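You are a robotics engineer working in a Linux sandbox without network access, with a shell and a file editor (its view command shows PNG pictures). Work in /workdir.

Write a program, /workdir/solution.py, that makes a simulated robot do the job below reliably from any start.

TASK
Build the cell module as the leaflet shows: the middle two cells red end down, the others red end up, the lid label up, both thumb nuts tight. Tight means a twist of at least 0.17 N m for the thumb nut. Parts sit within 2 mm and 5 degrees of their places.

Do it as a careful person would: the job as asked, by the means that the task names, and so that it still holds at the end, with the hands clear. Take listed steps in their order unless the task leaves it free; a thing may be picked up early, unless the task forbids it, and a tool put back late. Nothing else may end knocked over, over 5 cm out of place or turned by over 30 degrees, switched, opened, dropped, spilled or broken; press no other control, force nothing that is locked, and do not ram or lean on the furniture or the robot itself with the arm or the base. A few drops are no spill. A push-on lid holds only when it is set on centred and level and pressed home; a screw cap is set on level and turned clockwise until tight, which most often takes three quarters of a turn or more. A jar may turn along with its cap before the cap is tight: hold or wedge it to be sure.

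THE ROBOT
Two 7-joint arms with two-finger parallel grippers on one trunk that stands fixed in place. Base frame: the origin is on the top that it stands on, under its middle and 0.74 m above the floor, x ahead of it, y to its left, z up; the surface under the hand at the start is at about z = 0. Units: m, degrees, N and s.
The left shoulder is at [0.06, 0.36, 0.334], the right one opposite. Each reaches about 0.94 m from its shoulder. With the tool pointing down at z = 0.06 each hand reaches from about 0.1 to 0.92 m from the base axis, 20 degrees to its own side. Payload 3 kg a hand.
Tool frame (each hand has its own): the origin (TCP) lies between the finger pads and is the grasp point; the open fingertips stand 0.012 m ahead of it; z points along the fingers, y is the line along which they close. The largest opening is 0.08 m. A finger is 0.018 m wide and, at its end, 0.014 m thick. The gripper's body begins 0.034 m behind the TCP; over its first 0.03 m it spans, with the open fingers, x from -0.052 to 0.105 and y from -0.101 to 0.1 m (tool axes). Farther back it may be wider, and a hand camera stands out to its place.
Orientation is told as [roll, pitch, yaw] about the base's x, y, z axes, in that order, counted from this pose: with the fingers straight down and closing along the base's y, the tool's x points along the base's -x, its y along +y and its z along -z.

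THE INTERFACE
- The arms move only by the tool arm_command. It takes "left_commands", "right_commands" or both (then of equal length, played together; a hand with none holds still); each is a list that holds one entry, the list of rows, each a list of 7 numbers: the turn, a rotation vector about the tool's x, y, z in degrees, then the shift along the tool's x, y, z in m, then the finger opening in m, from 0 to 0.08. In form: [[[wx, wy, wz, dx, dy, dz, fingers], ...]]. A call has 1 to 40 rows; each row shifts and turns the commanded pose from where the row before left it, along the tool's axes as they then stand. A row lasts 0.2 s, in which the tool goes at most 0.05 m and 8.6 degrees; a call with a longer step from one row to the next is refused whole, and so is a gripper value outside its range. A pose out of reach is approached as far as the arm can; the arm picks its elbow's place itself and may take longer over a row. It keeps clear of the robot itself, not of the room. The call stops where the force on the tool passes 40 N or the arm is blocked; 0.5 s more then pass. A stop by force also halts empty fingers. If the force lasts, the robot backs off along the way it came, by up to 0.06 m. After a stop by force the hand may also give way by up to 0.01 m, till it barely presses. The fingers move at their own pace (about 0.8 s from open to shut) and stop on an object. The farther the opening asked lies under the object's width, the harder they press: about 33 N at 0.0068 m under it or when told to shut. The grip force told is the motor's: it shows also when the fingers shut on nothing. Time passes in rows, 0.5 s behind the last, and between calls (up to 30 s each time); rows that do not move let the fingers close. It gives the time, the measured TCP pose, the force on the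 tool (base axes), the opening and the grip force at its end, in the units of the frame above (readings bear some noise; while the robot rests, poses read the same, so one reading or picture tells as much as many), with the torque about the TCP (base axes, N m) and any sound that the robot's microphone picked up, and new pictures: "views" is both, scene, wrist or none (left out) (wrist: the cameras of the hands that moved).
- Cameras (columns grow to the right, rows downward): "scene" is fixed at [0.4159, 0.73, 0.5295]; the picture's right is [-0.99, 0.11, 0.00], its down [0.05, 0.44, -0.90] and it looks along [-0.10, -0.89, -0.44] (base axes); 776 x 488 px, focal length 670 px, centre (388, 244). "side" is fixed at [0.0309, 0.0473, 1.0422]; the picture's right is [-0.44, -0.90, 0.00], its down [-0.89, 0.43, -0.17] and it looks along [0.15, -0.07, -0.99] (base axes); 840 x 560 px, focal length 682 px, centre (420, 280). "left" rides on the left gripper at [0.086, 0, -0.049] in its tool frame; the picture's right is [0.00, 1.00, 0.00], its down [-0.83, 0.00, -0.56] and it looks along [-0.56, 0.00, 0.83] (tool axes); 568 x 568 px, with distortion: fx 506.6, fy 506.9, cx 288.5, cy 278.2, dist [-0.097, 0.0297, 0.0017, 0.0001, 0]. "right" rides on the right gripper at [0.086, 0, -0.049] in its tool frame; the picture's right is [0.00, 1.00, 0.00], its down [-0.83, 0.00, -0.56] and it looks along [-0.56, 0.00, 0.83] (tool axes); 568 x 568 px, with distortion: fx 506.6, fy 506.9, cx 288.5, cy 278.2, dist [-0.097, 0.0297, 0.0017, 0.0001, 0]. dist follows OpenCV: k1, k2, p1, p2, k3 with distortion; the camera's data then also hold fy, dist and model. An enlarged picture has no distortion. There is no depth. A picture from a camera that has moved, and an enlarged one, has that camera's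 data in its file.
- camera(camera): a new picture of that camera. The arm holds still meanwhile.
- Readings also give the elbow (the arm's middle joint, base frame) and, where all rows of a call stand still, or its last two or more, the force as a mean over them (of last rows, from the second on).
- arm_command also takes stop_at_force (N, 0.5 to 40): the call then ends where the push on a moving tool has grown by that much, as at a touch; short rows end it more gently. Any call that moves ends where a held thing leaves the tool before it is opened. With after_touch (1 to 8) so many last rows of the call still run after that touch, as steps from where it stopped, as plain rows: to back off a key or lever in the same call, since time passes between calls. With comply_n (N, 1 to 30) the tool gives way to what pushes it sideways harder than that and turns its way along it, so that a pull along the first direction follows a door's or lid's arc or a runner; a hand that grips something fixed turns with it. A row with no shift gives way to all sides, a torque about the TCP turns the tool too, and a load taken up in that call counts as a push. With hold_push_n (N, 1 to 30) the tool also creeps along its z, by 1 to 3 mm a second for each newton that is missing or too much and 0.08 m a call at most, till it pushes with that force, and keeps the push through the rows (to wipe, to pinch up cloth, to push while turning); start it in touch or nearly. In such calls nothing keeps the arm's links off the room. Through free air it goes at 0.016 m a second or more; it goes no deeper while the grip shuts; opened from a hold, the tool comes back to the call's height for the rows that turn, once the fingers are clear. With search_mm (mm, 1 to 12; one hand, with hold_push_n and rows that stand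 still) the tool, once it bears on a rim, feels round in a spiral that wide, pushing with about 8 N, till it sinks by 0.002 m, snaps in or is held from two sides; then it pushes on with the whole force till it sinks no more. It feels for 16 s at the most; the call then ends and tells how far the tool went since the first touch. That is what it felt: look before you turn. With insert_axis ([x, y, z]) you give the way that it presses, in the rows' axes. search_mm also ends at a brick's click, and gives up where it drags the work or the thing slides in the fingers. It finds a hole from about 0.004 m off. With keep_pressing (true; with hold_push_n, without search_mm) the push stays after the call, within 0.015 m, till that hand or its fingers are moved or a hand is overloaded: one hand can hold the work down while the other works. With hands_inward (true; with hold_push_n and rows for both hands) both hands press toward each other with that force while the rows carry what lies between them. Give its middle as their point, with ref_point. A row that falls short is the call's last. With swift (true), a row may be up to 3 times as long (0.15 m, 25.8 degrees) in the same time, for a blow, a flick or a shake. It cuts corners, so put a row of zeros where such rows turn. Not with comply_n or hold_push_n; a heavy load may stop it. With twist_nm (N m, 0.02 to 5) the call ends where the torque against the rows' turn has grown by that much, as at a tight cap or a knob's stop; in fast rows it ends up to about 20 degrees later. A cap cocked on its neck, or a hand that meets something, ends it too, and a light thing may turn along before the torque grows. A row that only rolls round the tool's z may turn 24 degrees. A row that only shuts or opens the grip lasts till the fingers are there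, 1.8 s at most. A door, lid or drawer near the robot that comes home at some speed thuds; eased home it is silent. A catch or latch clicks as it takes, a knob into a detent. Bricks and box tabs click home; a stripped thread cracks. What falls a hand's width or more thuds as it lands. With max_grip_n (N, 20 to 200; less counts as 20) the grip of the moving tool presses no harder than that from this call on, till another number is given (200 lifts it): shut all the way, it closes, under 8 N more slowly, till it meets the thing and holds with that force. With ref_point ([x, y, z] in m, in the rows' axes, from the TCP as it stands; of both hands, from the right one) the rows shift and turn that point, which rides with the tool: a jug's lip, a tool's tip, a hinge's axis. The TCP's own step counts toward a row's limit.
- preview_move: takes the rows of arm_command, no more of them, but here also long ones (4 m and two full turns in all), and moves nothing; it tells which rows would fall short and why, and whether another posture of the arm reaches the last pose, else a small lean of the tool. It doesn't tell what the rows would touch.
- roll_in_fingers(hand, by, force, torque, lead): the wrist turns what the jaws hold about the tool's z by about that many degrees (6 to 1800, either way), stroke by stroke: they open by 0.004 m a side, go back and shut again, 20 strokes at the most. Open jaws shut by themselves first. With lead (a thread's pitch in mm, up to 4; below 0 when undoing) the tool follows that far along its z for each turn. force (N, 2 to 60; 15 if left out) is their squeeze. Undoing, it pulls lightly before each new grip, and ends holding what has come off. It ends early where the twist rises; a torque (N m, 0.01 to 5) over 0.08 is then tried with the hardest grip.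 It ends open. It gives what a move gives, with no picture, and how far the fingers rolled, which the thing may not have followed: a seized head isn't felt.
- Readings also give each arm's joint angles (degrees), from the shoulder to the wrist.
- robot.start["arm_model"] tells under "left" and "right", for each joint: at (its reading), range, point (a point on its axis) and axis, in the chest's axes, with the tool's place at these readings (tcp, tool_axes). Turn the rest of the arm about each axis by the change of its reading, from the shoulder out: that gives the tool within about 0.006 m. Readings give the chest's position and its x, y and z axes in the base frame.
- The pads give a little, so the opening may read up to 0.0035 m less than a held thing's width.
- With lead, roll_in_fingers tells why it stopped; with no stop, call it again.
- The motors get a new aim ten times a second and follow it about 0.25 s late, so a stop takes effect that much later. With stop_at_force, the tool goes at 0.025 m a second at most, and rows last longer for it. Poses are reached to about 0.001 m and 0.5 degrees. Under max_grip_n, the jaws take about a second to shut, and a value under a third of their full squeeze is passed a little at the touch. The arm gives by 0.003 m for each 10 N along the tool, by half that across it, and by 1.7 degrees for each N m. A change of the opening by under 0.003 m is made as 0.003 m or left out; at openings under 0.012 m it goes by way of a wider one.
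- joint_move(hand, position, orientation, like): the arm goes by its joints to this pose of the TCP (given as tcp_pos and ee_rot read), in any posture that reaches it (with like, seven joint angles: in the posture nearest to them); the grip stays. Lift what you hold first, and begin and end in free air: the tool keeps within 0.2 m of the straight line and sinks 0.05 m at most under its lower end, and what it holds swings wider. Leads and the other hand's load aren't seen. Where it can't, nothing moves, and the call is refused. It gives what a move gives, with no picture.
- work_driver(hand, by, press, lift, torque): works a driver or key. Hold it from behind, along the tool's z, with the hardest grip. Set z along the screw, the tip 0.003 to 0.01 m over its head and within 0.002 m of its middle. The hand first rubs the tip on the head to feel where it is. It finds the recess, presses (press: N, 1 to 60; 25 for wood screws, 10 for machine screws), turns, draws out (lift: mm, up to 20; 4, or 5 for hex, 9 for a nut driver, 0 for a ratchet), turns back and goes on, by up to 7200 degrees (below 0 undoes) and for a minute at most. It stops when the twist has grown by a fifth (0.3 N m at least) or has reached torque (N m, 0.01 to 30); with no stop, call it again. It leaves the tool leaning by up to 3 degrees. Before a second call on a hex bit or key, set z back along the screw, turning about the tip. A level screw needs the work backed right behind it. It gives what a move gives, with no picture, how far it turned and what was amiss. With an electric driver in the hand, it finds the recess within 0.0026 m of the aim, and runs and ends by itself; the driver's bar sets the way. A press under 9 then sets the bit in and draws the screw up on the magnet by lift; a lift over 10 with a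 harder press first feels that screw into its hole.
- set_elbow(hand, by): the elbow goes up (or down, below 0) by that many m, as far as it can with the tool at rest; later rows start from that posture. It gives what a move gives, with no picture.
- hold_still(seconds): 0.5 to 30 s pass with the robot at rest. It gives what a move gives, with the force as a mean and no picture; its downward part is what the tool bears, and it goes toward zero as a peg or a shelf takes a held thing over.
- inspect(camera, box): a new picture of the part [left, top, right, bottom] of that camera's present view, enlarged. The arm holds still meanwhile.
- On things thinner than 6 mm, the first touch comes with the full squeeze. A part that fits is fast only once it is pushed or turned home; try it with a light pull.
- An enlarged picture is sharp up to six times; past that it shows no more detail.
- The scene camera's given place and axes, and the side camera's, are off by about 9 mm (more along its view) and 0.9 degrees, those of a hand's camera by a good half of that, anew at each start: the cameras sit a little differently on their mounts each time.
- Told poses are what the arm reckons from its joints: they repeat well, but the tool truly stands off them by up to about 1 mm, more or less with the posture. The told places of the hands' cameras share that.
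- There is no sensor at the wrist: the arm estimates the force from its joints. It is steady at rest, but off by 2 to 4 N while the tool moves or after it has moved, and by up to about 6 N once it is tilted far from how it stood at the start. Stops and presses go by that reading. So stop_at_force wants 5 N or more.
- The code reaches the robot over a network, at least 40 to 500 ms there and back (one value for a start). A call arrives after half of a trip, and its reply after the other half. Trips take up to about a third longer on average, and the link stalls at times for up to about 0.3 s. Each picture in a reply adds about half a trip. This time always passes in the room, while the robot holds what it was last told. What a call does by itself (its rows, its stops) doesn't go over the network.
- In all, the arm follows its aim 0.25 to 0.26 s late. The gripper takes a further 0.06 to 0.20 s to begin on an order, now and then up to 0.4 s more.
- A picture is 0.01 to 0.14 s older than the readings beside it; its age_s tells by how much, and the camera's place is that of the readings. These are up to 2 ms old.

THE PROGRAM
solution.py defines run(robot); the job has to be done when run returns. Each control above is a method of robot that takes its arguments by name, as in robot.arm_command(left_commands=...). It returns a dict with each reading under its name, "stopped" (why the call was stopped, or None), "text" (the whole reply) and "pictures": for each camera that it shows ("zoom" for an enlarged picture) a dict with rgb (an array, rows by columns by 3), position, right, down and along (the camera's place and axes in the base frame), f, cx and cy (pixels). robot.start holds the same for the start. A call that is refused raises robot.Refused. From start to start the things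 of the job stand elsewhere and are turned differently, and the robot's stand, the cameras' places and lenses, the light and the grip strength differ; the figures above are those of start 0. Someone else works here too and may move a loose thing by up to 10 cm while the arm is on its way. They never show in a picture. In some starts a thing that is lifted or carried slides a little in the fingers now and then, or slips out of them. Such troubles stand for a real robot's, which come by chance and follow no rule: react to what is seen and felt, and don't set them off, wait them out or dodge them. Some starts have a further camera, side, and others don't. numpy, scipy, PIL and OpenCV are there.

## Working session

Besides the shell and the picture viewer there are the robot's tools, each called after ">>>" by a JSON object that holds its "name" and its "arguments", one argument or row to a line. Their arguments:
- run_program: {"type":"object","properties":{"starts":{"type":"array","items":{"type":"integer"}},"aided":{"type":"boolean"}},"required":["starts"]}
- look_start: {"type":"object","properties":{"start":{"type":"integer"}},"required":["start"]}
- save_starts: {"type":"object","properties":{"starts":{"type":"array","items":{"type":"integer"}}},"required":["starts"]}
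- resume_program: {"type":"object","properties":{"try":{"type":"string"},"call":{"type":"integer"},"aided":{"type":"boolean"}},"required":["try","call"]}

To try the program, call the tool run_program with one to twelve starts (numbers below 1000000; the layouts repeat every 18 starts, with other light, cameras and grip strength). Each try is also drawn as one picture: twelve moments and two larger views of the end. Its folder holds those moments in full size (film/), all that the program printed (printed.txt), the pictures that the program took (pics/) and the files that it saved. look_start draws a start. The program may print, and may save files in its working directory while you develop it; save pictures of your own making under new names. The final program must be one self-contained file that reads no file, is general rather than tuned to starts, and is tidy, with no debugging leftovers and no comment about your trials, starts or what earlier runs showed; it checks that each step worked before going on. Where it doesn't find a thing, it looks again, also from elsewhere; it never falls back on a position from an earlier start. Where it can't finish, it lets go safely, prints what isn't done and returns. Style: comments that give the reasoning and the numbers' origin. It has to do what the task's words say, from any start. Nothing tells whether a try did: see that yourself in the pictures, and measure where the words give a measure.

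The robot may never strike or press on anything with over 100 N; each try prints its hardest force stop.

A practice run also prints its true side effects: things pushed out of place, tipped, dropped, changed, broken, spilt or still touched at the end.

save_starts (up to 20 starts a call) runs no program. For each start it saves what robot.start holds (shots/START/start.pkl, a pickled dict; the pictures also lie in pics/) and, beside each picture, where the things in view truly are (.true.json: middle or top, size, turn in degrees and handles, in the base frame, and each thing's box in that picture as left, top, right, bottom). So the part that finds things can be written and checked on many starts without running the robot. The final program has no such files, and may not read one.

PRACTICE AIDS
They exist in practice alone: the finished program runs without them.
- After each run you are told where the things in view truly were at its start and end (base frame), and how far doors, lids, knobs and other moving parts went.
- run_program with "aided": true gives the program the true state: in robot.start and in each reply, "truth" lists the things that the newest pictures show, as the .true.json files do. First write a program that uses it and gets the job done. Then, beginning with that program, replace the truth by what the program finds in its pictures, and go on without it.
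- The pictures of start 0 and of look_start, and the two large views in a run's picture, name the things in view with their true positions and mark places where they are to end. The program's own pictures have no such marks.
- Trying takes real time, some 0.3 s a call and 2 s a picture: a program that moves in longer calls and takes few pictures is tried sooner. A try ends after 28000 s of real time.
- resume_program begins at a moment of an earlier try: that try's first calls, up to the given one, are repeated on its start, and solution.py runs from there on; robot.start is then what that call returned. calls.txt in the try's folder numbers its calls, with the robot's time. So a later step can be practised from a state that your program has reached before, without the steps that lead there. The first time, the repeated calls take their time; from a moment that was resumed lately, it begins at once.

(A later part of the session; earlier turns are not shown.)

```bash
cd /workdir; cat src/p4_scene.py
```

```text
# ---------------------------------------------------------------- what lies where

LYING = turn(1, np.pi / 2)
# How each kind can rest on a surface: its axes, its origin's height, and the headings to try.
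# Whether a nut is upside down shows only close up, in the fingers.
RESTS = {"cell": [(np.eye(3), 0.035, [0]), (FLIP, 0.035, [0]), (LYING, 0.0105, range(0, 360, 15))],
         "nut": [(np.eye(3), 0, [0]), (FLIP, 0.013, []), (LYING, 0.012, range(0, 360, 30))],
         "plate": [(np.eye(3), 0, range(0, 180, 15))],
         "lid": [(np.eye(3), 0, range(0, 180, 15))],
         "case": [(np.eye(3), 0, range(-90, 90, 15))]}
HOLE_FLOOR = 0.006       # cells in the block stand this much higher
# For a perched thing: the tilts to try, and how far the nearest of the guesses may then be off.
TILTS = [np.eye(3)] + [turn(2, way) @ turn(0, tilt * DEG) @ turn(2, -way) for tilt in (17, 35) for way in SPINS[::4]]
PERCHED = np.array([0.01] * 3 + [10 * DEG] * 3)


def spun(thing, angle):
    return thing.at(pose(thing.place, turn(2, angle) @ thing.frame[:3, :3]))


def at_rest(kind, frame, error):
    """How a thing that is let go at a pose comes to lie on the table."""
    axes, height, _ = min(RESTS[kind.name], key=lambda rest: abs(rest[0][2, 2] - frame[2, 2]))
    yaw = np.arctan2(*frame[1::-1, 2]) if axes is LYING else heading(frame)
    return Thing(kind, pose((*frame[:2, 3], height), turn(2, yaw) @ axes), error)


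def fit_freely(first, views, kind, place, others):
    """A part that one view shows in the direction of a place, at any height and tilt; or None.

    That view tells how it may be turned, and the others tell how far along the line of sight it is.
    """
    def score(thing):
        matches = [view.match(thing, others) for view in views]
        return sum(match.score * match.seen for match in matches) / max(1.5, sum(match.seen for match in matches))

    stances = (tilt @ turn(2, yaw * DEG) @ axes
               for axes, _, headings in RESTS[kind.name] for yaw in headings for tilt in TILTS)
    rough = sorted((first.match(Thing(kind, pose(place, axes)), others, 0.7 * kind.radius) for axes in stances),
                   key=lambda match: -match.score)
    guesses = [Thing(kind, pose(first.ground(first.project(match.thing.place), height)[0], match.thing.frame[:3, :3]))
               for match in rough[:24] if match.score > 0.35 for height in np.arange(0, CLUTTER, 0.007)]
    fits = [refine(views, guess, others, PERCHED, (12, 8, 5, 3, 2)) for guess in sorted(guesses, key=score)[-8:]]
    thing, support = max(fits, key=lambda fit: score(fit[0]) * fit[1], default=(None, 0))
    if support < 0.3 or score(thing) < 0.6:
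        return None
    if kind.is_round:      # its turn about its own axis doesn't show, so its y is kept level
        axis = thing.frame[:3, 2]
        thing.frame[:3, :3] = turn(2, np.arctan2(*axis[1::-1])) @ turn(1, np.arccos(np.clip(axis[2], -1, 1)))
    return thing


def case_with(seats):
    return reduce(lambda kind, seat: kind.carrying(seat.kind, seat.now), seats, CASE)


def make_robot(arms):
    """The robot's fixed parts, which hide some of the table: the trunk's foot and the arms' columns."""
    kind = Kind("robot", GREY)
    kind.barrel(0, 0, 47, 0, 60, GREY)
    kind.body(-10, 0, 175, 65, 55, 97, GREY)
    for arm in arms.values():
        x, y, _ = arm.foot / MM
        kind.barrel(x, y, 75, 0, 330, GREY)
        kind.body(x - 75, y, 160, 190, 0, 90, GREY)
    return Thing(kind, np.eye(4))


class UnseenRoom:
    """What is allowed for before the first look round: a leaflet anywhere ahead, and walls as near as
    they can be, which is just beyond the arms as they stand or the room that they need to turn in."""

    def __init__(self, rig):
        spheres = [arm.spheres(rig.joints(hand), finger_spheres(0.08)) for hand, arm in rig.arms.items()]
        far = max(0.62, *((centres[:, 0] + radii).max() for centres, radii, _ in spheres))
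        wide = max(0.51, *((np.abs(centres[:, 1]) + radii).max() for centres, radii, _ in spheres))
        right = max(0.51, (spheres[1][1] - spheres[1][0][:, 1]).max())
        self.solids = [box((0.3, -3, -1), (3, 3, 0.29)), box((far, -3, -1), (3, 3, 3)),
                       box((-3, -3, -1), (3, -right, 3)), box((-3, wide, -1), (3, 3, 3))]


class Room:
    """The table's open part, and what stands round it: leaflets and walls. Mapped in cells of 1 cm."""
    CORNER, CELLS, STEP = np.array([-0.3, -1.4, 0.0]), (130, 260, 50), 0.01

    def __init__(self, views, things=()):
        x, y, z = (low + self.STEP * np.arange(count) for low, count in zip(self.CORNER, self.CELLS))
        points = np.stack(np.meshgrid(x, y, [0], indexing="ij"), -1)[:, :, 0]
        bare = np.zeros(points.shape[:2], np.uint8)
        for view in views:
            pixels = view.project(points)
            shown = view.shows(pixels) & ((points - view.eye) @ view.camera[:3, 2] > 0)
            u, v = pixels[shown].astype(int).T
            bare[shown] |= cv2.erode((view.colours == WOOD).astype(np.uint8), np.ones((5, 5)))[v, u]
        for thing in things:      # what hides the table next to a leaflet is not to be taken for part of it
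            bare[thing.distance(points.reshape(-1, 3)).reshape(bare.shape) < 0.015] = 1
        bare = cv2.morphologyEx(bare, cv2.MORPH_OPEN, np.ones((3, 3)))
        # No part hides a square of 15 cm, so what does is a leaflet, a wall or the table's end.
        hidden = cv2.morphologyEx(1 - bare, cv2.MORPH_OPEN, np.ones((15, 15)))
        self.open = cv2.dilate(hidden, np.ones((5, 5))) * (1 - bare) == 0
        # The leaflets are 0.265 high and lean away from the robot by 30 degrees; take 0.28 and 27.
        ahead = ~self.open & (x > 0.25)[:, None]
        height = np.minimum(0.28, (np.cumsum(ahead, 0) - 0.5) * self.STEP / np.tan(27 * DEG)) * ahead
        height = cv2.dilate(height, np.ones((1, 5)))      # one that stands askew also leans sideways
        self.field = distance_transform_edt(z >= height[..., None]) * self.STEP - 0.008

        def table_end(places, shown):
            """Where most rows of the map that reach farthest leave the table."""
            ends = np.where(shown, places, -np.inf).max(1)
            return np.median(ends[ends > ends.max() - 0.08])

        # A wall is taken to stand wherever the table ends, or is lost from sight, ahead and at the sides.
        self.solids = [self, box((table_end(x, bare.T), -3, -1), (3, 3, 3), 0.012),
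                       box((-3, -3, -1), (3, -table_end(-y, bare), 3), 0.012),
                       box((-3, table_end(y, bare), -1), (3, 3, 3), 0.012)]
        self.points = points[cv2.erode(self.open.astype(np.uint8), np.ones((9, 9))) > 0]

    def is_open(self, point):
        i, j = np.round((point[:2] - self.CORNER[:2]) / self.STEP).astype(int)
        return 0 <= i < self.CELLS[0] and 0 <= j < self.CELLS[1] and self.open[i, j]

    def distance(self, points):
        return map_coordinates(self.field, ((points - self.CORNER) / self.STEP).T, order=1, mode="nearest")


class Scene:
    """The loose things, kept up to date from each new picture."""

    def __init__(self, arms, room):
        self.robot, self.room, self.things = make_robot(arms), room, []
        self.kinds = [CASE, LID, PLATE, CELL, NUT]      # those that are looked for
        self.bearing = 0.0       # the case's last heading: its ends look alike, but are filled in turn

    def build_up(self, *states):
        """From now on the case carries the parts of a list of seats; in doubt, of one of two, the likelier first."""
        self.kinds = [*map(case_with, states), LID, PLATE, CELL, NUT]
        for case in self.all("case"):
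            case.kind = self.kinds[0]

    def all(self, name):
        return sorted((thing for thing in self.things if thing.kind.name == name), key=lambda thing: -thing.trust)

    def beside(self, thing, held=None):
        return [other for other in (self.robot, held, *self.things) if other is not None and other is not thing]

    @contextlib.contextmanager
    def without(self, thing, *instead):
        things = self.things
        self.things = [other for other in things if other is not thing] + list(instead)
        yield
        self.things = things

    def settled(self, thing):
        """A thing at the height that it rests at: on the table, or in the block if it is a cell that stands there."""
        if thing.perched:
            return thing
        thing = at_rest(thing.kind, thing.frame, thing.error)
        for block in self.all("block") if is_upright_cell(thing) else []:
            if (np.abs(thing.seen_from(block.frame).place[:2]) < (0.07, 0.043)).all():
                thing.frame = raised(thing.frame, HOLE_FLOOR)
        return thing

    def home_in(self, view, thing, others, reach):
        """Closes in on a thing from a guess: by its colours first, by its edges last."""
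        turns = not spins_freely(thing)
        best = view.match(thing, others, reach)
        for angle in (8 * DEG, 4 * DEG, 2 * DEG):
            reach = max(reach / 3, 0.002)
            guess = self.settled(best.thing)
            best = max((view.match(spun(guess, a), others, reach) for a in ((0, -angle, angle) if turns else (0,))),
                       key=lambda match: match.score)
        if best.score < 0.3:
            return best
        # Colours can lead astray beside something of the same colour, so the guess keeps its chance.
        return worthiest(fitted(view, guess, others) for guess in (best.thing, self.settled(thing)))

    def update(self, view, held=None, colours=(GREY, ORANGE, GREEN, BRASS)):
        """Follows the known things that should show in this view, then looks for new ones."""
        for case in self.all("case")[:1]:
            self.bearing = heading(case.frame)
        for thing in sorted(self.things, key=lambda thing: np.linalg.norm(thing.place - view.eye)):
            others = self.beside(thing, held)
            if thing.kind is BLOCK or view.match(thing, others).seen < 0.6:
                continue
            found = self.home_in(view, thing, others, min(0.02, 0.004 + 2 * thing.error))
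            if found.seen > 0.5 and believable(found):
                self.adopt(thing, found, view)
            elif view.match(thing, others).seen > 0.8:
                self.things.remove(thing)
        for colour in colours:
            self.discover(view, [kind for kind in self.kinds if kind.colour == colour], held)
        self.follow_block(view, held)

    def adopt(self, thing, found, view):
        # A place is good to about 1.5 % of the distance that it was seen from; of a part, to less.
        error = 0.015 * np.linalg.norm(thing.place - view.eye) / found.seen ** 2
        if error < 1.3 * thing.error or np.linalg.norm(found.thing.place - thing.place) > error + thing.error:
            thing.frame, thing.error = found.thing.frame, error
        thing.trust += found.score * found.support

    def patches(self, view, colour, held=None):
        """Yields a pixel amid each patch of a colour that no known thing accounts for, the widest first."""
        left = cv2.medianBlur((view.colours == colour).astype(np.uint8), 3)[::2, ::2].copy()

        def strike(things):
            v, u = np.nonzero(left)
            if len(u) and things:
                rays = view.rays(2 * np.c_[u, v])
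                left[v, u] = np.isinf(view.depth(rays, things, 0.003)) & (rays[:, 2] < -0.2)

        strike([thing for thing in self.beside(None, held) if thing.kind is not BLOCK])
        width = cv2.distanceTransform(np.pad(left, 1), cv2.DIST_L2, 5)[1:-1, 1:-1]
        v, u = np.nonzero((width > 1.5) & (width == cv2.dilate(width, np.ones((9, 9)))))
        for k in np.argsort(-width[v, u]):
            pixel = 2 * np.array([u[k], v[k]])
            spot = view.ground(pixel, 0.02)[0]
            half_width = 2 * width[v[k], u[k]] / view.scale(spot)
            if (not left[v[k], u[k]] or not 0.004 < half_width < 0.055 or view.scale(spot) < 650
                    or not self.room.is_open(spot)):
                continue
            cv2.circle(left, (int(u[k]), int(v[k])), int(2 * width[v[k], u[k]]), 0, -1)
            known = len(self.things)
            yield pixel
            strike(self.things[known:])

    def discover(self, view, kinds, held):
        """Tries the kinds, in the ways that they can rest on the table, on each new patch of their colour."""
        for pixel in self.patches(view, kinds[0].colour, held):
            others, trials = self.beside(None, held), []
            for kind in kinds:
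                for axes, height, headings in RESTS[kind.name]:
                    middle = height + kind.corners[:, 2].mean() * 0.5
                    place = (*view.ground(pixel, middle)[0, :2], height)
                    yaws = np.array(headings) * DEG + self.bearing * (kind.name == "case")
                    guesses = [Thing(kind, pose(place, turn(2, yaw) @ axes)) for yaw in yaws]
                    rough = max((view.match(guess, others, 0.7 * kind.radius) for guess in guesses),
                                key=lambda match: match.score, default=None)
                    if rough and rough.score > 0.35 and rough.on_table > 0.2:
                        trials.append(self.home_in(view, rough.thing, others, 0.01))
            best = max(trials, key=lambda match: match.score * match.support, default=None)
            if (best and best.score > 0.62 and best.support > 0.3 and best.on_table > 0.4
                    and best.seen > (0.5 if best.score * best.support > 0.5 else 0.7)):
                self.adopt(best.thing, best, view)
                self.things.append(best.thing)

    def discover_perched(self, views, kind, spot):
        """Finds a part near a spot whatever its height and tilt, given views from several sides."""
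        def is_near(place):
            return np.linalg.norm((place - spot)[:2]) < 0.13

        self.things = [thing for thing in self.things
                       if thing.kind is not kind or is_upright_cell(thing) or not is_near(thing.place)]
        for view in views:
            places = filter(is_near, (view.ground(pixel, 0.04)[0] for pixel in self.patches(view, kind.colour)))
            for place in itertools.islice(places, 3):
                if thing := fit_freely(view, views, kind, place, self.beside(None)):
                    thing.error, level = 0.004, self.settled(thing).frame
                    thing.perched = not alike(thing.frame, level, 0.003, 4 * DEG)
                    self.things.append(self.settled(thing))
                    return

    def follow_block(self, view, held):
        """The block has the table's colour, so it is told by the cells in its holes and by its edges."""
        cells = [thing for thing in self.things if is_upright_cell(thing)]
        block = next(iter(self.all("block")), None)
        others, guesses = self.beside(block, held), [block] if block else []
        if len(cells) > 1:
            holes, places = np.c_[np.array(HOLES) * MM, np.zeros(6)], np.array([(*c.place[:2], 0) for c in cells])
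            frames = np.array([pose(places[a], turn(2, np.arctan2(*(places[b] - places[a])[1::-1])))
                               @ inv(pose(p, turn(2, np.arctan2(*(q - p)[1::-1]))))
                               for a, b in itertools.combinations(range(len(cells)), 2)
                               for p, q in itertools.permutations(holes, 2)])
            misses = cdist(apply(frames, holes).reshape(-1, 3), places).reshape(len(frames), 6, -1).min(1)
            filled = np.maximum(0, 1 - (misses / 0.012) ** 2).sum(1)
            for k in np.argsort(-filled)[:12]:
                if filled[k] > max(1.5, filled.max() - 0.5):
                    guesses.append(Thing(BLOCK, frames[k]))
        fits = [refine([view], guess, others, RESTING, reaches=(8, 5, 3, 2)) for guess in guesses
                if view.shows(view.project(guess.place), 20)]
        found, support = max(fits, key=lambda fit: fit[1], default=(None, 0))
        if support > 0.35:
            if not block:
                self.things.append(block := found)
            self.adopt(block, Match(found, 1, 1, 1, support), view)


def believable(match):
    return match.score > 0.5 and match.support > 0.2
```

```bash
cd /workdir; cat src/p6_plan.py
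```

```text
# ---------------------------------------------------------------- choosing grasps and postures

@dataclass(eq=False)
class Seat:
    """Where a part belongs in the case's frame, and heights above that: those to bring it down to,
    the best first, and the one under which it has surely found its way and may be let go."""
    name: str
    kind: Kind
    frame: np.ndarray
    drops: tuple
    clear_at: float
    turned: float = 0.0      # of a nut: how far it has been screwed on
    hard_strokes: int = 0    # of a nut: the strokes at the full grip since it came down

    @property
    def now(self):
        """Where the part should be by now."""
        return raised(self.frame, THREAD * max(0, 1 - self.turned / DOWN) * (self.kind is NUT))


PITCH, THREAD = 0.001, 0.006      # a nut takes the thread 6 mm above the lid and sinks 1 mm a turn
DOWN = 2 * np.pi * THREAD / PITCH


def leaflet_seats():
    """The seats in the leaflet's order.

    A cell is let go 18 mm deep in its pocket, 40 mm deep itself, since the fingers must stay above its
    neighbours. One that jams because it is held askew slides home by itself from 6 mm deep on.
    """
    cells = [Seat(f"cell {k + 1}", CELL, pose(np.array([x, y, 38.5]) * MM, FLIP if x == 0 else np.eye(3)),
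                  (0.022, 0.03), 0.0335) for k, (x, y) in enumerate(POCKETS)]
    slabs = [Seat(f"the {kind.name}", kind, pose(UP * z), (0.0,), 0.003)
             for kind, z in ((PLATE, 0.0735), (LID, 0.0815))]
    nuts = [Seat(f"nut {k + 1}", NUT, pose((x * MM, 0, 0.0935)), (THREAD,), THREAD + 0.0017)
            for k, x in enumerate(POST_X)]
    return cells + slabs + nuts


@dataclass
class Stand:
    """A way to work at one spot: tool poses from aloft down to the work, and both arms' postures."""
    hand: str
    tools: np.ndarray
    q: np.ndarray
    park: np.ndarray
    opening: float
    cost: float
    sweep: float = 0.0       # how far the tool can then turn clockwise

    @property
    def work(self):
        return self.tools[-1]


OTHER = dict(zip(HANDS, HANDS[::-1]))
# An idle arm folds up over its foot. If the other one has to reach round it, it turns away or stands up.
PARKS = np.array([[a, -30, 0, -100, 0, 70, 45] for a in (0, 25, -25)]
                 + [[a, -20, 0, -35, 0, 90, 45] for a in (0, 45, -45, 90, -90)]) * DEG
# A lean of the tool costs accuracy, so it is used only where the upright tool doesn't fit.
LEANS = np.array([0, 10, -10, 20, -20, 30, 40, 50]) * DEG
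# A nut that has fallen over is taken at one lean and put down at the other, as far as the table lets the
# hand lean. It then settles a quarter turn on: from its head onto its rim, from its rim onto its hub.
RIGHTING = np.array([-22, 53]) * DEG
SWEEPS = np.array([270, 180, 120, 75, 48]) * DEG      # strokes for a nut, the longest that fits first


def open_for(held, narrow=False):
    """The opening that leaves a load or a kind ample room, or just enough: to let go, and in tight spots."""
    return min(0.08, held.width + (0.007 if narrow else 0.016))


def spins(kind):
    return SPINS if kind.is_round else np.array([0, np.pi])


def low_over(spot, floor, yaw, lean):
    """A tool pose whose fingertips' lower corner stays 2 mm above a floor, twice the arm's own error."""
    return tool_pose((*spot[:2], floor + 0.002 + 0.012 * np.cos(lean) + 0.009 * abs(np.sin(lean))), yaw, lean)


def grasps(thing, seat):
    """Groups of tool poses that take a thing, best first. The poses of a group all give the same hold.

    With no seat, it is only to be slid about. The case is taken by a post, or else by the slab on them.
    """
    kind, place, lengthwise = thing.kind, thing.place, np.arctan2(*thing.frame[1::-1, 2])
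    floor = apply(thing.frame, kind.corners)[:, 2].min() + 0.0735 * (kind.name == "case")
    floor += 0.0005 * (kind is not PLATE)      # only the thin plate needs every bit of the pads

    def along(by, yaws, lean):
        return [low_over(place - by * turn(2, yaw)[:, 0], floor, yaw, lean) for yaw in yaws]

    if thing.perched:
        # It is taken as if it lay on the table, but 2 mm higher, since its height is only good to that.
        level = at_rest(kind, thing.frame, 0)
        for tools in grasps(level, seat):
            tools = [thing.frame @ inv(level.frame) @ raised(tool, 0.002) for tool in tools]
            if tools := [tool for tool in tools if abs(tool[2, 1]) < np.sin(30 * DEG)]:
                yield tools
    elif is_upright_cell(thing):
        # Taken 7 mm under its top end, it can go deep into a pocket between other cells.
        for back, lean in itertools.product((0, 0.007), np.r_[LEANS, 60 * DEG, 70 * DEG]):
            yield [tool_pose(place + UP * 0.028, yaw, lean) @ pose(-UP * back) for yaw in SPINS]
    elif kind is CELL:
        if seat:
            # A lying cell is taken near the end that is to be on top, with the camera on that side.
            for lean in np.array([-20, -10, 0]) * DEG:
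                yield along(0.024, [lengthwise + np.pi * (seat.frame[2, 2] > 0)], lean)
        else:
            for lean, by in itertools.product(np.r_[LEANS, -30 * DEG, 60 * DEG], (0, 0.03, -0.03)):
                yield along(by, [lengthwise, lengthwise + np.pi], lean)
            for lean in LEANS:      # by its ends, if it lies close along something
                yield along(0, [lengthwise + np.pi / 2, lengthwise - np.pi / 2], lean)
    elif kind is NUT:
        # One that lies on its rim is taken by the wheel, with the camera on the hub's side.
        on_rim = abs(thing.frame[2, 2]) < 0.5
        for lean in RIGHTING[:1] if seat and thing.frame[2, 2] < 0.5 else LEANS:
            yield along(0.008, [lengthwise + np.pi], lean) if on_rim else along(0, SPINS, lean)
    elif kind.width == CASE.width:
        for lean, x, askew in itertools.product(LEANS, POST_X, SPINS[::2]):
            yield [thing.frame @ tool_pose((x * MM, 0, 0.075), askew, lean)]
    else:
        choices = itertools.product(np.array([0, 15, -15, 30, -30, 42, -42, 48, -48]) * MM, LEANS)
        for by, lean in sorted(choices, key=lambda c: abs(c[0] - 0.002) / 0.015 + abs(c[1]) / (10 * DEG)):
            yield along(by, heading(thing.frame) + spins(kind), lean)


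def over_nut(case, seat, yaw):
    """The fingertips stay 5.5 mm above the lid, and have 7.5 mm of the nut's wheel when that is down."""
    return tool_pose((case.frame @ seat.frame)[:3, 3] + UP * 0.0175, yaw)


NO_LOAD = Thing(NUT, pose((0, 0, -0.02)))      # stands in for a load where there is none: it adds no size


def descent(tool, load=NO_LOAD):
    """Tool poses straight down to this one, from where hand and load clear all clutter by 1 cm."""
    shape = np.vstack([HAND_SPHERES, finger_spheres(0.08)])
    low = (apply(tool, shape[:, :3])[:, 2] - shape[:, 3]).min()
    rise = CLUTTER + 0.01 - min(low, apply(tool @ load.frame, load.kind.corners)[:, 2].min())
    return np.array([raised(tool, by) for by in np.linspace(max(rise, 0.02), 0, int(max(rise, 0) / 0.03) + 2)])


def turning(sweep):
    """What follows a tool pose in a stroke of the wrist."""
    return lambda tool: tool @ pose(axes=turn(2, np.linspace(0, sweep, int(sweep / (15 * DEG)) + 1)[1:]))


def load_spheres(load):
    """Spheres that wrap a thing, in the frame that it is given in."""
    low, high = load.kind.corners[0], load.kind.corners[-1]
    counts = np.ceil((high - low) / 0.025).astype(int)
    cells = [np.linspace(a, b, 2 * n + 1)[1::2] for a, b, n in zip(low, high, counts)]
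    centres = apply(load.frame, np.array(list(itertools.product(*cells))))
    return np.c_[centres, np.full(len(centres), 0.013)]


class Chooser:
    """Decides which hand does a step, and how. A load is a thing given in the tool's frame."""

    def __init__(self, rig, scene):
        self.rig, self.scene = rig, scene
        self.barred = []         # stands that didn't work out
        self.caution = 0.0       # kept free round the robot's own body, over and above the usual

    def planner(self, hand, other_q):
        arms = self.rig.arms
        return Planner(arms[hand], arms[OTHER[hand]], other_q, self.scene.room.solids, self.caution)

    def parks(self, hand, spot):
        """Postures for the other arm while a hand works at a spot; the one that it is in comes first."""
        other = OTHER[hand]
        crowded = np.linalg.norm((spot - self.rig.arms[other].foot)[:2]) < 0.35
        parked = [k for k, park in enumerate(PARKS) if self.rig.is_near(other, park)]
        for k in dict.fromkeys([*parked, *range(len(PARKS) if crowded else 1)]):
            if not k or self.planner(other, PARKS[0]).gap(PARKS[k, None], finger_spheres(0.08), [])[0] > 0.01:
                yield PARKS[k]

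    def stand(self, hand, chains, opening, solids, then=None, hasty=False):
        """The best of some descents that the arm can make, or None. With hasty, any that will do.

        then gives the tool poses that must be able to follow a descent's last one.
        """
        fingers, solids = finger_spheres(opening), [table(), *solids]
        barred = [stand.work for stand in self.barred if stand.hand == hand]
        chains = [chain for chain in chains if not any(alike(chain[-1], work, 0.01, 20 * DEG) for work in barred)]
        for park in self.parks(hand, chains[0][-1, :3, 3]) if chains else []:
            planner, found = self.planner(hand, park), []
            for chain in chains:
                tools = np.concatenate([chain, then(chain[-1])]) if then else chain
                if planner.hand_gap(tools, fingers, solids).min() < 0:
                    continue
                posture = planner.posture(tools, fingers, solids, self.rig.joints(hand))
                if posture:
                    room = planner.hand_gap(tools, fingers, solids[1:]).min()
                    cost = posture[0] + 2 * max(0, 1 - room / 0.012) + 0.5 * (park != PARKS[0]).any()
                    found.append(Stand(hand, chain, posture[1], park, opening, cost))
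                    if hasty:
                        break
            if found:
                return min(found, key=lambda stand: stand.cost)
        return None

    def placing(self, hand, load, frame, solids, sweep=0.0, hasty=False):
        """How a hand can bring its load down to a pose, turned in any way that comes to the same."""
        tools = [pose(frame[:3, 3], turn(2, angle) @ frame[:3, :3]) @ inv(load.frame) for angle in spins(load.kind)]
        stand = self.stand(hand, [descent(tool, load) for tool in tools], open_for(load, True), solids,
                           turning(sweep), hasty)
        return stand and replace(stand, sweep=sweep)

    def righting(self, hand, load, frame, solids):
        """Yields stands to put a fallen nut down near a pose, tipped past the 66 degrees that it falls back from."""
        for yaw in SPINS[::2]:
            tool = tool_pose((*frame[:2, 3], 0.0175), yaw, RIGHTING[1])
            if (tool @ load.frame)[2, 2] > -np.cos(70 * DEG):
                yield self.stand(hand, [descent(tool, load)], open_for(NUT, True), solids)

    def seating(self, hand, load, seat, case, solids, sweeps=SWEEPS, hasty=False):
        """How a hand can bring its load to a seat. A nut needs an upright tool with room to turn."""
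        if load.kind is NUT and load.frame[2, 2] > -np.cos(5 * DEG):
            return None
        sweeps = (0,) if load.kind is not NUT else sweeps[-1:] if hasty else sweeps
        for drop, sweep in itertools.product(seat.drops, sweeps):
            stand = self.placing(hand, load, raised(case.frame @ seat.frame, drop), solids, sweep, hasty=hasty)
            if stand:
                return stand
        return None

    def winding(self, hands, case, seat):
        """How a hand can turn a started nut, in strokes as long as there is room for."""
        chains, solids = [descent(over_nut(case, seat, yaw)) for yaw in SPINS], self.scene.beside(case)[1:]
        for sweep in SWEEPS:
            stands = [self.stand(hand, chains, open_for(NUT, True), solids, turning(sweep)) for hand in hands]
            if any(stands):
                return replace(min(filter(None, stands), key=lambda stand: stand.cost), sweep=sweep)
        return None

    def holds(self, hands, thing, seat):
        """Yields, hold by hold and best first, the stands from which the hands can take a thing so."""
        solids = self.scene.beside(thing)[1:] + [replace(thing, error=0)] * (thing.kind.name == "case")
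        for tools in grasps(thing, seat):
            chains, load = [descent(tool, thing.seen_from(tool)) for tool in tools], thing.seen_from(tools[0])
            yield filter(None, (self.stand(hand, chains, open_for(load), solids)
                                or self.stand(hand, chains, open_for(load, True), solids) for hand in hands))

    def can_hold(self, hands, thing, seat=None):
        return any(itertools.chain.from_iterable(self.holds(hands, thing, seat)))

    def picking(self, hands, thing, seat, onward, groups=None):
        """How to lift a thing so that onward(hand, load) finds a way on."""
        for stands in itertools.islice(self.holds(hands, thing, seat), groups):
            found = []
            for stand in stands:
                load = thing.seen_from(stand.work)
                # A slab that is held by an end swings down between the pads.
                after = np.abs(load.place[0]) < 0.036 and onward(stand.hand, load)
                if after:
                    found.append(replace(stand, cost=stand.cost + after.cost))
            if found:
                return min(found, key=lambda stand: stand.cost)
        return None

    def direct(self, hands, thing, seat, case):
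        """A pick from which a thing can go straight on to its seat."""
        solids = self.scene.beside(thing)[1:]
        return self.picking(hands, thing, seat,
                            lambda hand, load: self.seating(hand, load, seat, case, solids, hasty=True),
                            groups=None if thing.kind is CELL else 1 if thing.kind is NUT else 14)

    def would_serve(self, thing, frame, serves):
        """Puts a test to the scene as it would be with a thing at another pose."""
        moved = Thing(thing.kind, frame, 0)
        with self.scene.without(thing, moved):
            return serves(moved)

    def dragging(self, hands, thing, serves, keep_out=()):
        """How to move a thing to a pose that serves: a stand, and the thing's way.

        It slides over the table. Only a cell or a nut, which is light, may be lifted over what is in the way;
        one that stands upright, and whatever is perched, has to be.
        """
        solids, lifted = self.scene.beside(thing)[1:], thing.perched or is_upright_cell(thing)
        stands = list(itertools.islice(itertools.chain.from_iterable(self.holds(hands, thing, None)), 8))
        frames = self.free_spots(at_rest(thing.kind, thing.frame, 0), [*solids, *keep_out])
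        spots = ((frame, not lifted and self.slides(thing, frame, solids))
                 for frame in itertools.islice(frames, 200 if stands else 0))
        for frame, slides in itertools.islice((spot for spot in spots if spot[1] or lifted or thing.kind.is_round), 30):
            stops = [thing.frame, *([] if slides else [raised(thing.frame, CLUTTER), raised(frame, CLUTTER)]), frame]
            way = np.concatenate([between(a, b)[1:] for a, b in zip(stops, stops[1:])])
            for first in stands:
                load = thing.seen_from(first.work)
                onward = np.concatenate([way @ inv(load.frame), descent(frame @ inv(load.frame), load)[::-1]])
                if stand := self.stand(first.hand, [first.tools], first.opening, solids, lambda _: onward):
                    break
            if stand and self.would_serve(thing, frame, serves):
                return stand, way
        return None

    def pushing(self, hands, thing, serves):
        """How to push a thing to a pose that serves: a stand behind it, and the tool's shift from there.

        Pushed square on and through its middle by the flat of the shut fingers, it keeps its heading.
        """
        solids = self.scene.beside(thing)[1:]
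        for distance, side in itertools.product(np.arange(0.04, 0.2, 0.03), SPINS[::6]):
            ahead = unit(turn(2, side) @ thing.frame[:3, 1] * (1, 1, 0))
            frame = pose(distance * ahead) @ thing.frame
            if not self.slides(thing, frame, solids):
                continue
            # The fingers, 9 to 14 mm thick that way, come down 20 mm behind it and push a little too far.
            back = ((apply(thing.frame, thing.kind.corners) - thing.place) @ ahead).min() - 0.02
            shift, yaws = pose((distance + 0.02) * ahead), np.arctan2(*ahead[1::-1]) + SPINS[::6]
            stands = (self.stand(hand, [descent(low_over(thing.place + back * ahead, 0, yaw, lean)) for yaw in yaws], 0,
                                 solids, lambda tool: np.r_[between(tool, shift @ tool), descent(shift @ tool)[::-1]])
                      for lean in LEANS for hand in hands)
            if (stand := next(filter(None, stands), None)) and self.would_serve(thing, frame, serves):
                return stand, shift
        return None

    def room_round(self, thing, frames, solids):
        """The room that a thing would have at each of some poses."""
        shape = load_spheres(thing.at(np.eye(4)))
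        return least_gap([*solids, self.scene.robot, *self.scene.room.solids], apply(frames, shape[:, :3]), shape[:, 3])

    def slides(self, thing, frame, solids):
        """Whether a thing's straight way over the table to a pose is free."""
        room = self.room_round(thing, between(thing.frame, frame), solids)
        return room.min() >= min(0.004, room[0]) and room[-1] > 0.01 and frame[0, 3] > 0.03

    def free_spots(self, thing, solids):
        """Poses on the bare table, near that of a thing, with room round them; the roomiest first."""
        points = self.scene.room.points[::3] + UP * thing.place[2]
        points = points[(np.linalg.norm(points - thing.place, axis=1) < 0.4) & (points[:, 0] > 0.1)]
        yaws = np.repeat([0] if spins_freely(thing) else np.arange(-150, 181, 30) * DEG, len(points))
        frames = pose(np.resize(points, (len(yaws), 3)), turn(2, yaws) @ thing.frame[:3, :3])
        # The arms have the most freedom well clear of their own columns and of the trunk.
        columns = [arm.foot for arm in self.rig.arms.values()] + [np.zeros(3)]
        cramped = np.maximum(0, 0.26 - cdist(frames[:, :3, 3], columns).min(1))
        room, chosen = self.room_round(thing, frames, solids), []
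        cost = (0.15 * np.linalg.norm(frames[:, :3, 3] - thing.place, axis=1) + 0.01 * np.abs(yaws)
                - np.minimum(room, 0.04) + 0.3 * cramped)
        for k in np.argsort(cost):
            if room[k] > 0.01 and not any(alike(frames[k], frame, 0.035, 40 * DEG) for frame in chosen):
                chosen.append(frames[k])
                yield frames[k]

    def workable(self, hands, case, seats):
        """Whether some hand can serve each seat in its best hold, and turn a nut by half a turn at a time."""
        solids = [thing for thing in self.scene.things if thing.kind.name not in ("case", "cell")]
        for seat in seats:
            part = Thing(seat.kind, seat.frame)
            load = part.seen_from(next(grasps(part, seat))[0])
            if not any(self.seating(hand, load, seat, case, [case, *solids], [np.pi], True) for hand in hands):
                return False
        return True

    def viewpoint(self, hands, point, distance, yaws, leans=(0, 20 * DEG), upward=0.0):
        """A stand whose camera has a point at some distance, upward (an angle) of the picture's middle."""
        seen = apply(MOUNT, distance * np.array([[0, -np.sin(upward), np.cos(upward)]]))[0]
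        for lean in leans:
            tools = [tool_pose(point, yaw, lean) @ pose(-seen) for yaw in yaws]
            found = [self.stand(hand, [tool[None] for tool in tools], 0.08, []) for hand in hands]
            if any(found):
                return min(filter(None, found), key=lambda stand: stand.cost)
        return None
```

```bash
cd /workdir; cat src/p2_parts.py
```

```text
# ---------------------------------------------------------------- the parts' shapes

WOOD, GREEN, RED, ORANGE, BRASS, GREY, ANY = range(7)      # grey takes in black, white and steel
MM = 0.001
FLIP = turn(0, np.pi)


class Kind:
    """A part's shape in its own frame. The builders take mm, as measured in calibrated close-ups.

    width: what the fingers close on.
    bodies: boxes and upright cylinders, as centre, half sizes, whether round, and colour.
    edges: points on its edges, as place, tangent, outward way, and how squarely that must face the eye.
    rods: upright cylinders whose outlines make further edges, as x, y, radius, low and high.
    """

    def __init__(self, name, colour=ANY, width=0.0, is_round=False):
        self.name, self.colour, self.width, self.is_round = name, colour, width * MM, is_round
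        self.bodies, self.edges, self.rods = np.zeros((0, 8)), np.zeros((0, 11)), []
        self.held = self

    def in_fingers(self):
        """A copy to draw the edges on that count while it is held. A round outline mirrors what is near,
        and so misleads as to the distance."""
        self.held = copy.copy(self)
        self.held.edges, self.held.rods = np.zeros((0, 11)), []
        return self.held

    def add(self, bodies):
        self.bodies = np.vstack([self.bodies, bodies])
        centres, halves = self.bodies[:, :3], self.bodies[:, 3:6]
        self.corners = np.array(list(itertools.product(*zip((centres - halves).min(0), (centres + halves).max(0)))))
        self.radius = np.linalg.norm(self.corners, axis=1).max()

    def body(self, x, y, length, width, low, high, colour, is_round=False):
        sizes = np.array([x, y, (low + high) / 2, length / 2, width / 2, (high - low) / 2]) * MM
        self.add([[*sizes, is_round, colour]])

    def barrel(self, x, y, radius, low, high, colour):
        self.body(x, y, 2 * radius, 2 * radius, low, high, colour, True)

    def line(self, a, b):
        a, b = np.array([a, b], float) * MM
        count = int(np.linalg.norm(b - a) / 0.005) + 2
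        points = np.linspace(a, b, 2 * count + 1)[1::2]
        self.edges = np.vstack([self.edges, np.c_[points, np.tile([*unit(b - a), 0, 0, 0, -1, 1], (count, 1))]])

    def rectangle(self, x, length, width, *heights):
        corners = np.array([(1, 1), (-1, 1), (-1, -1), (1, -1)]) * (length / 2, width / 2) + (x, 0)
        for a, b in zip(corners, np.roll(corners, 1, 0)):
            for z in heights:
                self.line((*a, z), (*b, z))
            if np.ptp(heights) > 20:
                self.line((*a, min(heights)), (*a, max(heights)))

    def ring(self, x, y, radius, z, facing=(-1, 1)):
        count = 12 if radius < 6 else 24
        axes = turn(2, np.arange(count) * 2 * np.pi / count)
        points = ((x, y, z) + radius * axes[..., 0]) * MM
        self.edges = np.vstack([self.edges, np.c_[points, axes[..., 1], axes[..., 0], np.tile(facing, (count, 1))]])

    def rod(self, x, y, radius, low, high):
        self.rods.append(np.array([x, y, radius, low, high]) * MM)

    def carrying(self, other, seat):
        """This shape with another one on it. A slab hides most of it, and so lends it edges and colour."""
        both = copy.copy(self)
        both.held = both
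        both.add(np.c_[apply(seat, other.bodies[:, :3]), other.bodies[:, 3:]])
        if not other.is_round:
            both.edges = np.vstack([self.edges, np.c_[apply(seat, other.edges[:, :3]), other.edges[:, 3:]]])
            both.colour, both.width = other.colour, other.width
        return both


POST_X = (-49, 49)
POCKETS = [(x, y) for x in (0, -25, 25) for y in (-12.5, 12.5)]      # the middle two come first
HOLES = [(x, y) for x in (-50, 0, 50) for y in (-25, 25)]            # of the block that cells come in


def make_case():
    kind = Kind("case", GREY, 10.8)
    kind.body(0, 0, 116, 54, 0, 43.5, GREY)
    kind.rectangle(0, 116, 54, 0, 43.5)
    for x, y in POCKETS:
        kind.ring(x, y, 11.55, 43.5)      # the outer edge of a pocket's bevelled mouth
    for x in POST_X:
        kind.barrel(x, 0, 5.4, 43.5, 73.5, GREY)
        kind.barrel(x, 0, 3, 73.5, 102.5, GREY)
        kind.rod(x, 0, 5.4, 46, 72)
        kind.rod(x, 0, 3, 79, 100)
        kind.ring(x, 0, 2, 102.5)
    return kind


def make_slab(name, colour, height, marks):
    kind = Kind(name, colour, 54)
    kind.body(0, 0, 116, 54, 0, height, colour)
    kind.rectangle(0, 116, 54, 0, height)
    for x in POST_X:
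        kind.ring(x, 0, 3.5, height)
    for x, length, width in marks:
        kind.body(x, 0, length, width, height - 1, height + 0.1, GREY)
        kind.rectangle(x, length, width, height)
    return kind


def make_cell():
    """Its origin is its middle and z points to the red end."""
    kind = Kind("cell", GREEN, 21, True)
    kind.barrel(0, 0, 10.5, -33.8, 27, GREEN)
    kind.barrel(0, 0, 10.5, 27, 33.8, RED)
    kind.barrel(0, 0, 4, 33, 35, ANY)
    kind.barrel(0, 0, 8.5, -35, -33, GREY)
    kind.rod(0, 0, 10.5, -31, 31)
    kind.ring(0, 0, 4, 35)
    kind.ring(0, 0, 8.5, -35)
    kind.ring(0, 0, 10.5, 27, (0.2, 1))
    for z in (-33.5, 33.5):
        kind.ring(0, 0, 10.5, z, (-1, 0))
    held = kind.in_fingers()
    for radius, z in ((10.5, -33.6), (10.5, 27), (10.5, 33.5), (8.5, -35), (4, 35)):
        held.ring(0, 0, radius, z, (0 if radius > 10 else -1, 1))
    return kind


def make_nut():
    """A knurled wheel on a hub."""
    kind = Kind("nut", BRASS, 24.4, True)
    kind.barrel(0, 0, 12.2, 3, 13, BRASS)
    kind.barrel(0, 0, 7.2, 0, 3, BRASS)
    kind.barrel(0, 0, 3.8, -0.1, 13.1, ANY)
    kind.ring(0, 0, 3.8, 13)
    kind.ring(0, 0, 12.2, 12.3)
    kind.ring(0, 0, 11.7, 2.9, (0.2, 1))
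    held = kind.in_fingers()
    held.ring(0, 0, 3.8, 13)
    held.ring(0, 0, 11.6, 13)
    held.ring(0, 0, 11.6, 3.5, (0.2, 1))
    for shape in (kind, held):
        shape.ring(0, 0, 3.8, 0)
        shape.ring(0, 0, 7, 0)
    return kind


def make_block():
    kind = Kind("block", WOOD)
    kind.body(0, 0, 150, 96, 0, 24, WOOD)
    kind.rectangle(0, 150, 96, 0, 24)
    for x, y in HOLES:
        kind.ring(x, y, 12.5, 24)
    return kind


def make_fingers(opening):
    kind = Kind("fingers")
    for side in (-1, 1):
        kind.body(0, side * (opening / MM / 2 + 15), 20, 30, -34, 12.5, ANY)
    return kind


CASE, CELL, NUT, BLOCK = make_case(), make_cell(), make_nut(), make_block()
PLATE = make_slab("plate", ORANGE, 8, [(x, 16, 44) for x in (-25, 0, 25)])
LID = make_slab("lid", GREY, 12, [(0, 66, 40)])
SLABS = (PLATE, LID)


@dataclass(eq=False)
class Thing:
    kind: Kind
    frame: np.ndarray
    error: float = 1.0       # how far off its place may be
    trust: float = 0.0       # grows with each picture that bears it out
    perched: bool = False    # whether it has fallen onto or against something, so that it is raised or tilted

    @property
    def place(self):
        return self.frame[:3, 3]

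    @property
    def width(self):
        """What the fingers close on, for a thing that is given in the tool's frame: a cell may be held by its ends."""
        return np.ptp(CELL.corners[:, 2]) if self.kind is CELL and abs(self.frame[1, 2]) > 0.9 else self.kind.width

    def at(self, frame):
        return Thing(self.kind, frame, perched=self.perched)

    def seen_from(self, tool):
        return self.at(inv(tool) @ self.frame)

    def distance(self, points):
        """From points to its surface, less a margin for how well its place is known."""
        out = np.linalg.norm(points - self.place, axis=1) - self.kind.radius
        near, bodies = out < 0.09, self.kind.bodies[:, None]
        own = np.abs((points[near] - self.place) @ self.frame[:3, :3] - bodies[..., :3])
        own[..., :2] = np.where(bodies[..., 6:7] > 0, np.hypot(own[..., :1], own[..., 1:2]) * (1, 0), own[..., :2])
        out[near] = np.linalg.norm(np.maximum(own - bodies[..., 3:6], 0), axis=2).min(0)
        return out - min(self.error, 0.008) / 2

    def cast(self, eye, rays, grow=0.0):
        """How far each ray goes till it meets this thing (inf if it never does), and the colour there."""
        bodies, axes = self.kind.bodies, self.frame[:3, :3]
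        start = (eye - self.place) @ axes - bodies[:, None, :3]
        ways, half = rays @ axes + 1e-9, bodies[:, None, 3:6] + grow
        a, b = (-half - start) / ways, (half - start) / ways
        near, far = np.minimum(a, b).max(-1), np.maximum(a, b).min(-1)
        level = (ways[:, :2] ** 2).sum(-1)
        middle = -(start[..., :2] * ways[:, :2]).sum(-1) / level
        span = np.sqrt(np.maximum(0, middle ** 2 - ((start[..., :2] ** 2).sum(-1) - half[..., 0] ** 2) / level))
        span = np.where(bodies[:, 6:7] > 0, span, np.inf)
        near, far = np.maximum(near, middle - span), np.minimum(far, middle + span)
        near[(near >= far) | (far < 0)] = np.inf
        return near.min(0), bodies[near.argmin(0), 7].astype(int)

    def outline(self, eye):
        """Points on the edges that face the eye, and their tangents, in the thing's own frame."""
        eye, edges = (eye - self.place) @ self.frame[:3, :3], self.kind.edges
        facing = (unit(eye - edges[:, :3]) * edges[:, 6:9]).sum(1)
        out = [edges[(facing >= edges[:, 9]) & (facing <= edges[:, 10]), :6]]
        for x, y, radius, low, high in self.kind.rods:
            way = eye[:2] - (x, y)
            if np.hypot(*way) > 2.5 * radius:
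                for side in (-1, 1):
                    angle = np.arctan2(way[1], way[0]) + side * np.arccos(radius / np.hypot(*way))
                    foot = (x + radius * np.cos(angle), y + radius * np.sin(angle))
                    out.append([(*foot, z, *UP) for z in np.arange(low, high + 1e-6, 0.003)])
        out = np.vstack(out)
        return out[:, :3], out[:, 3:]
```

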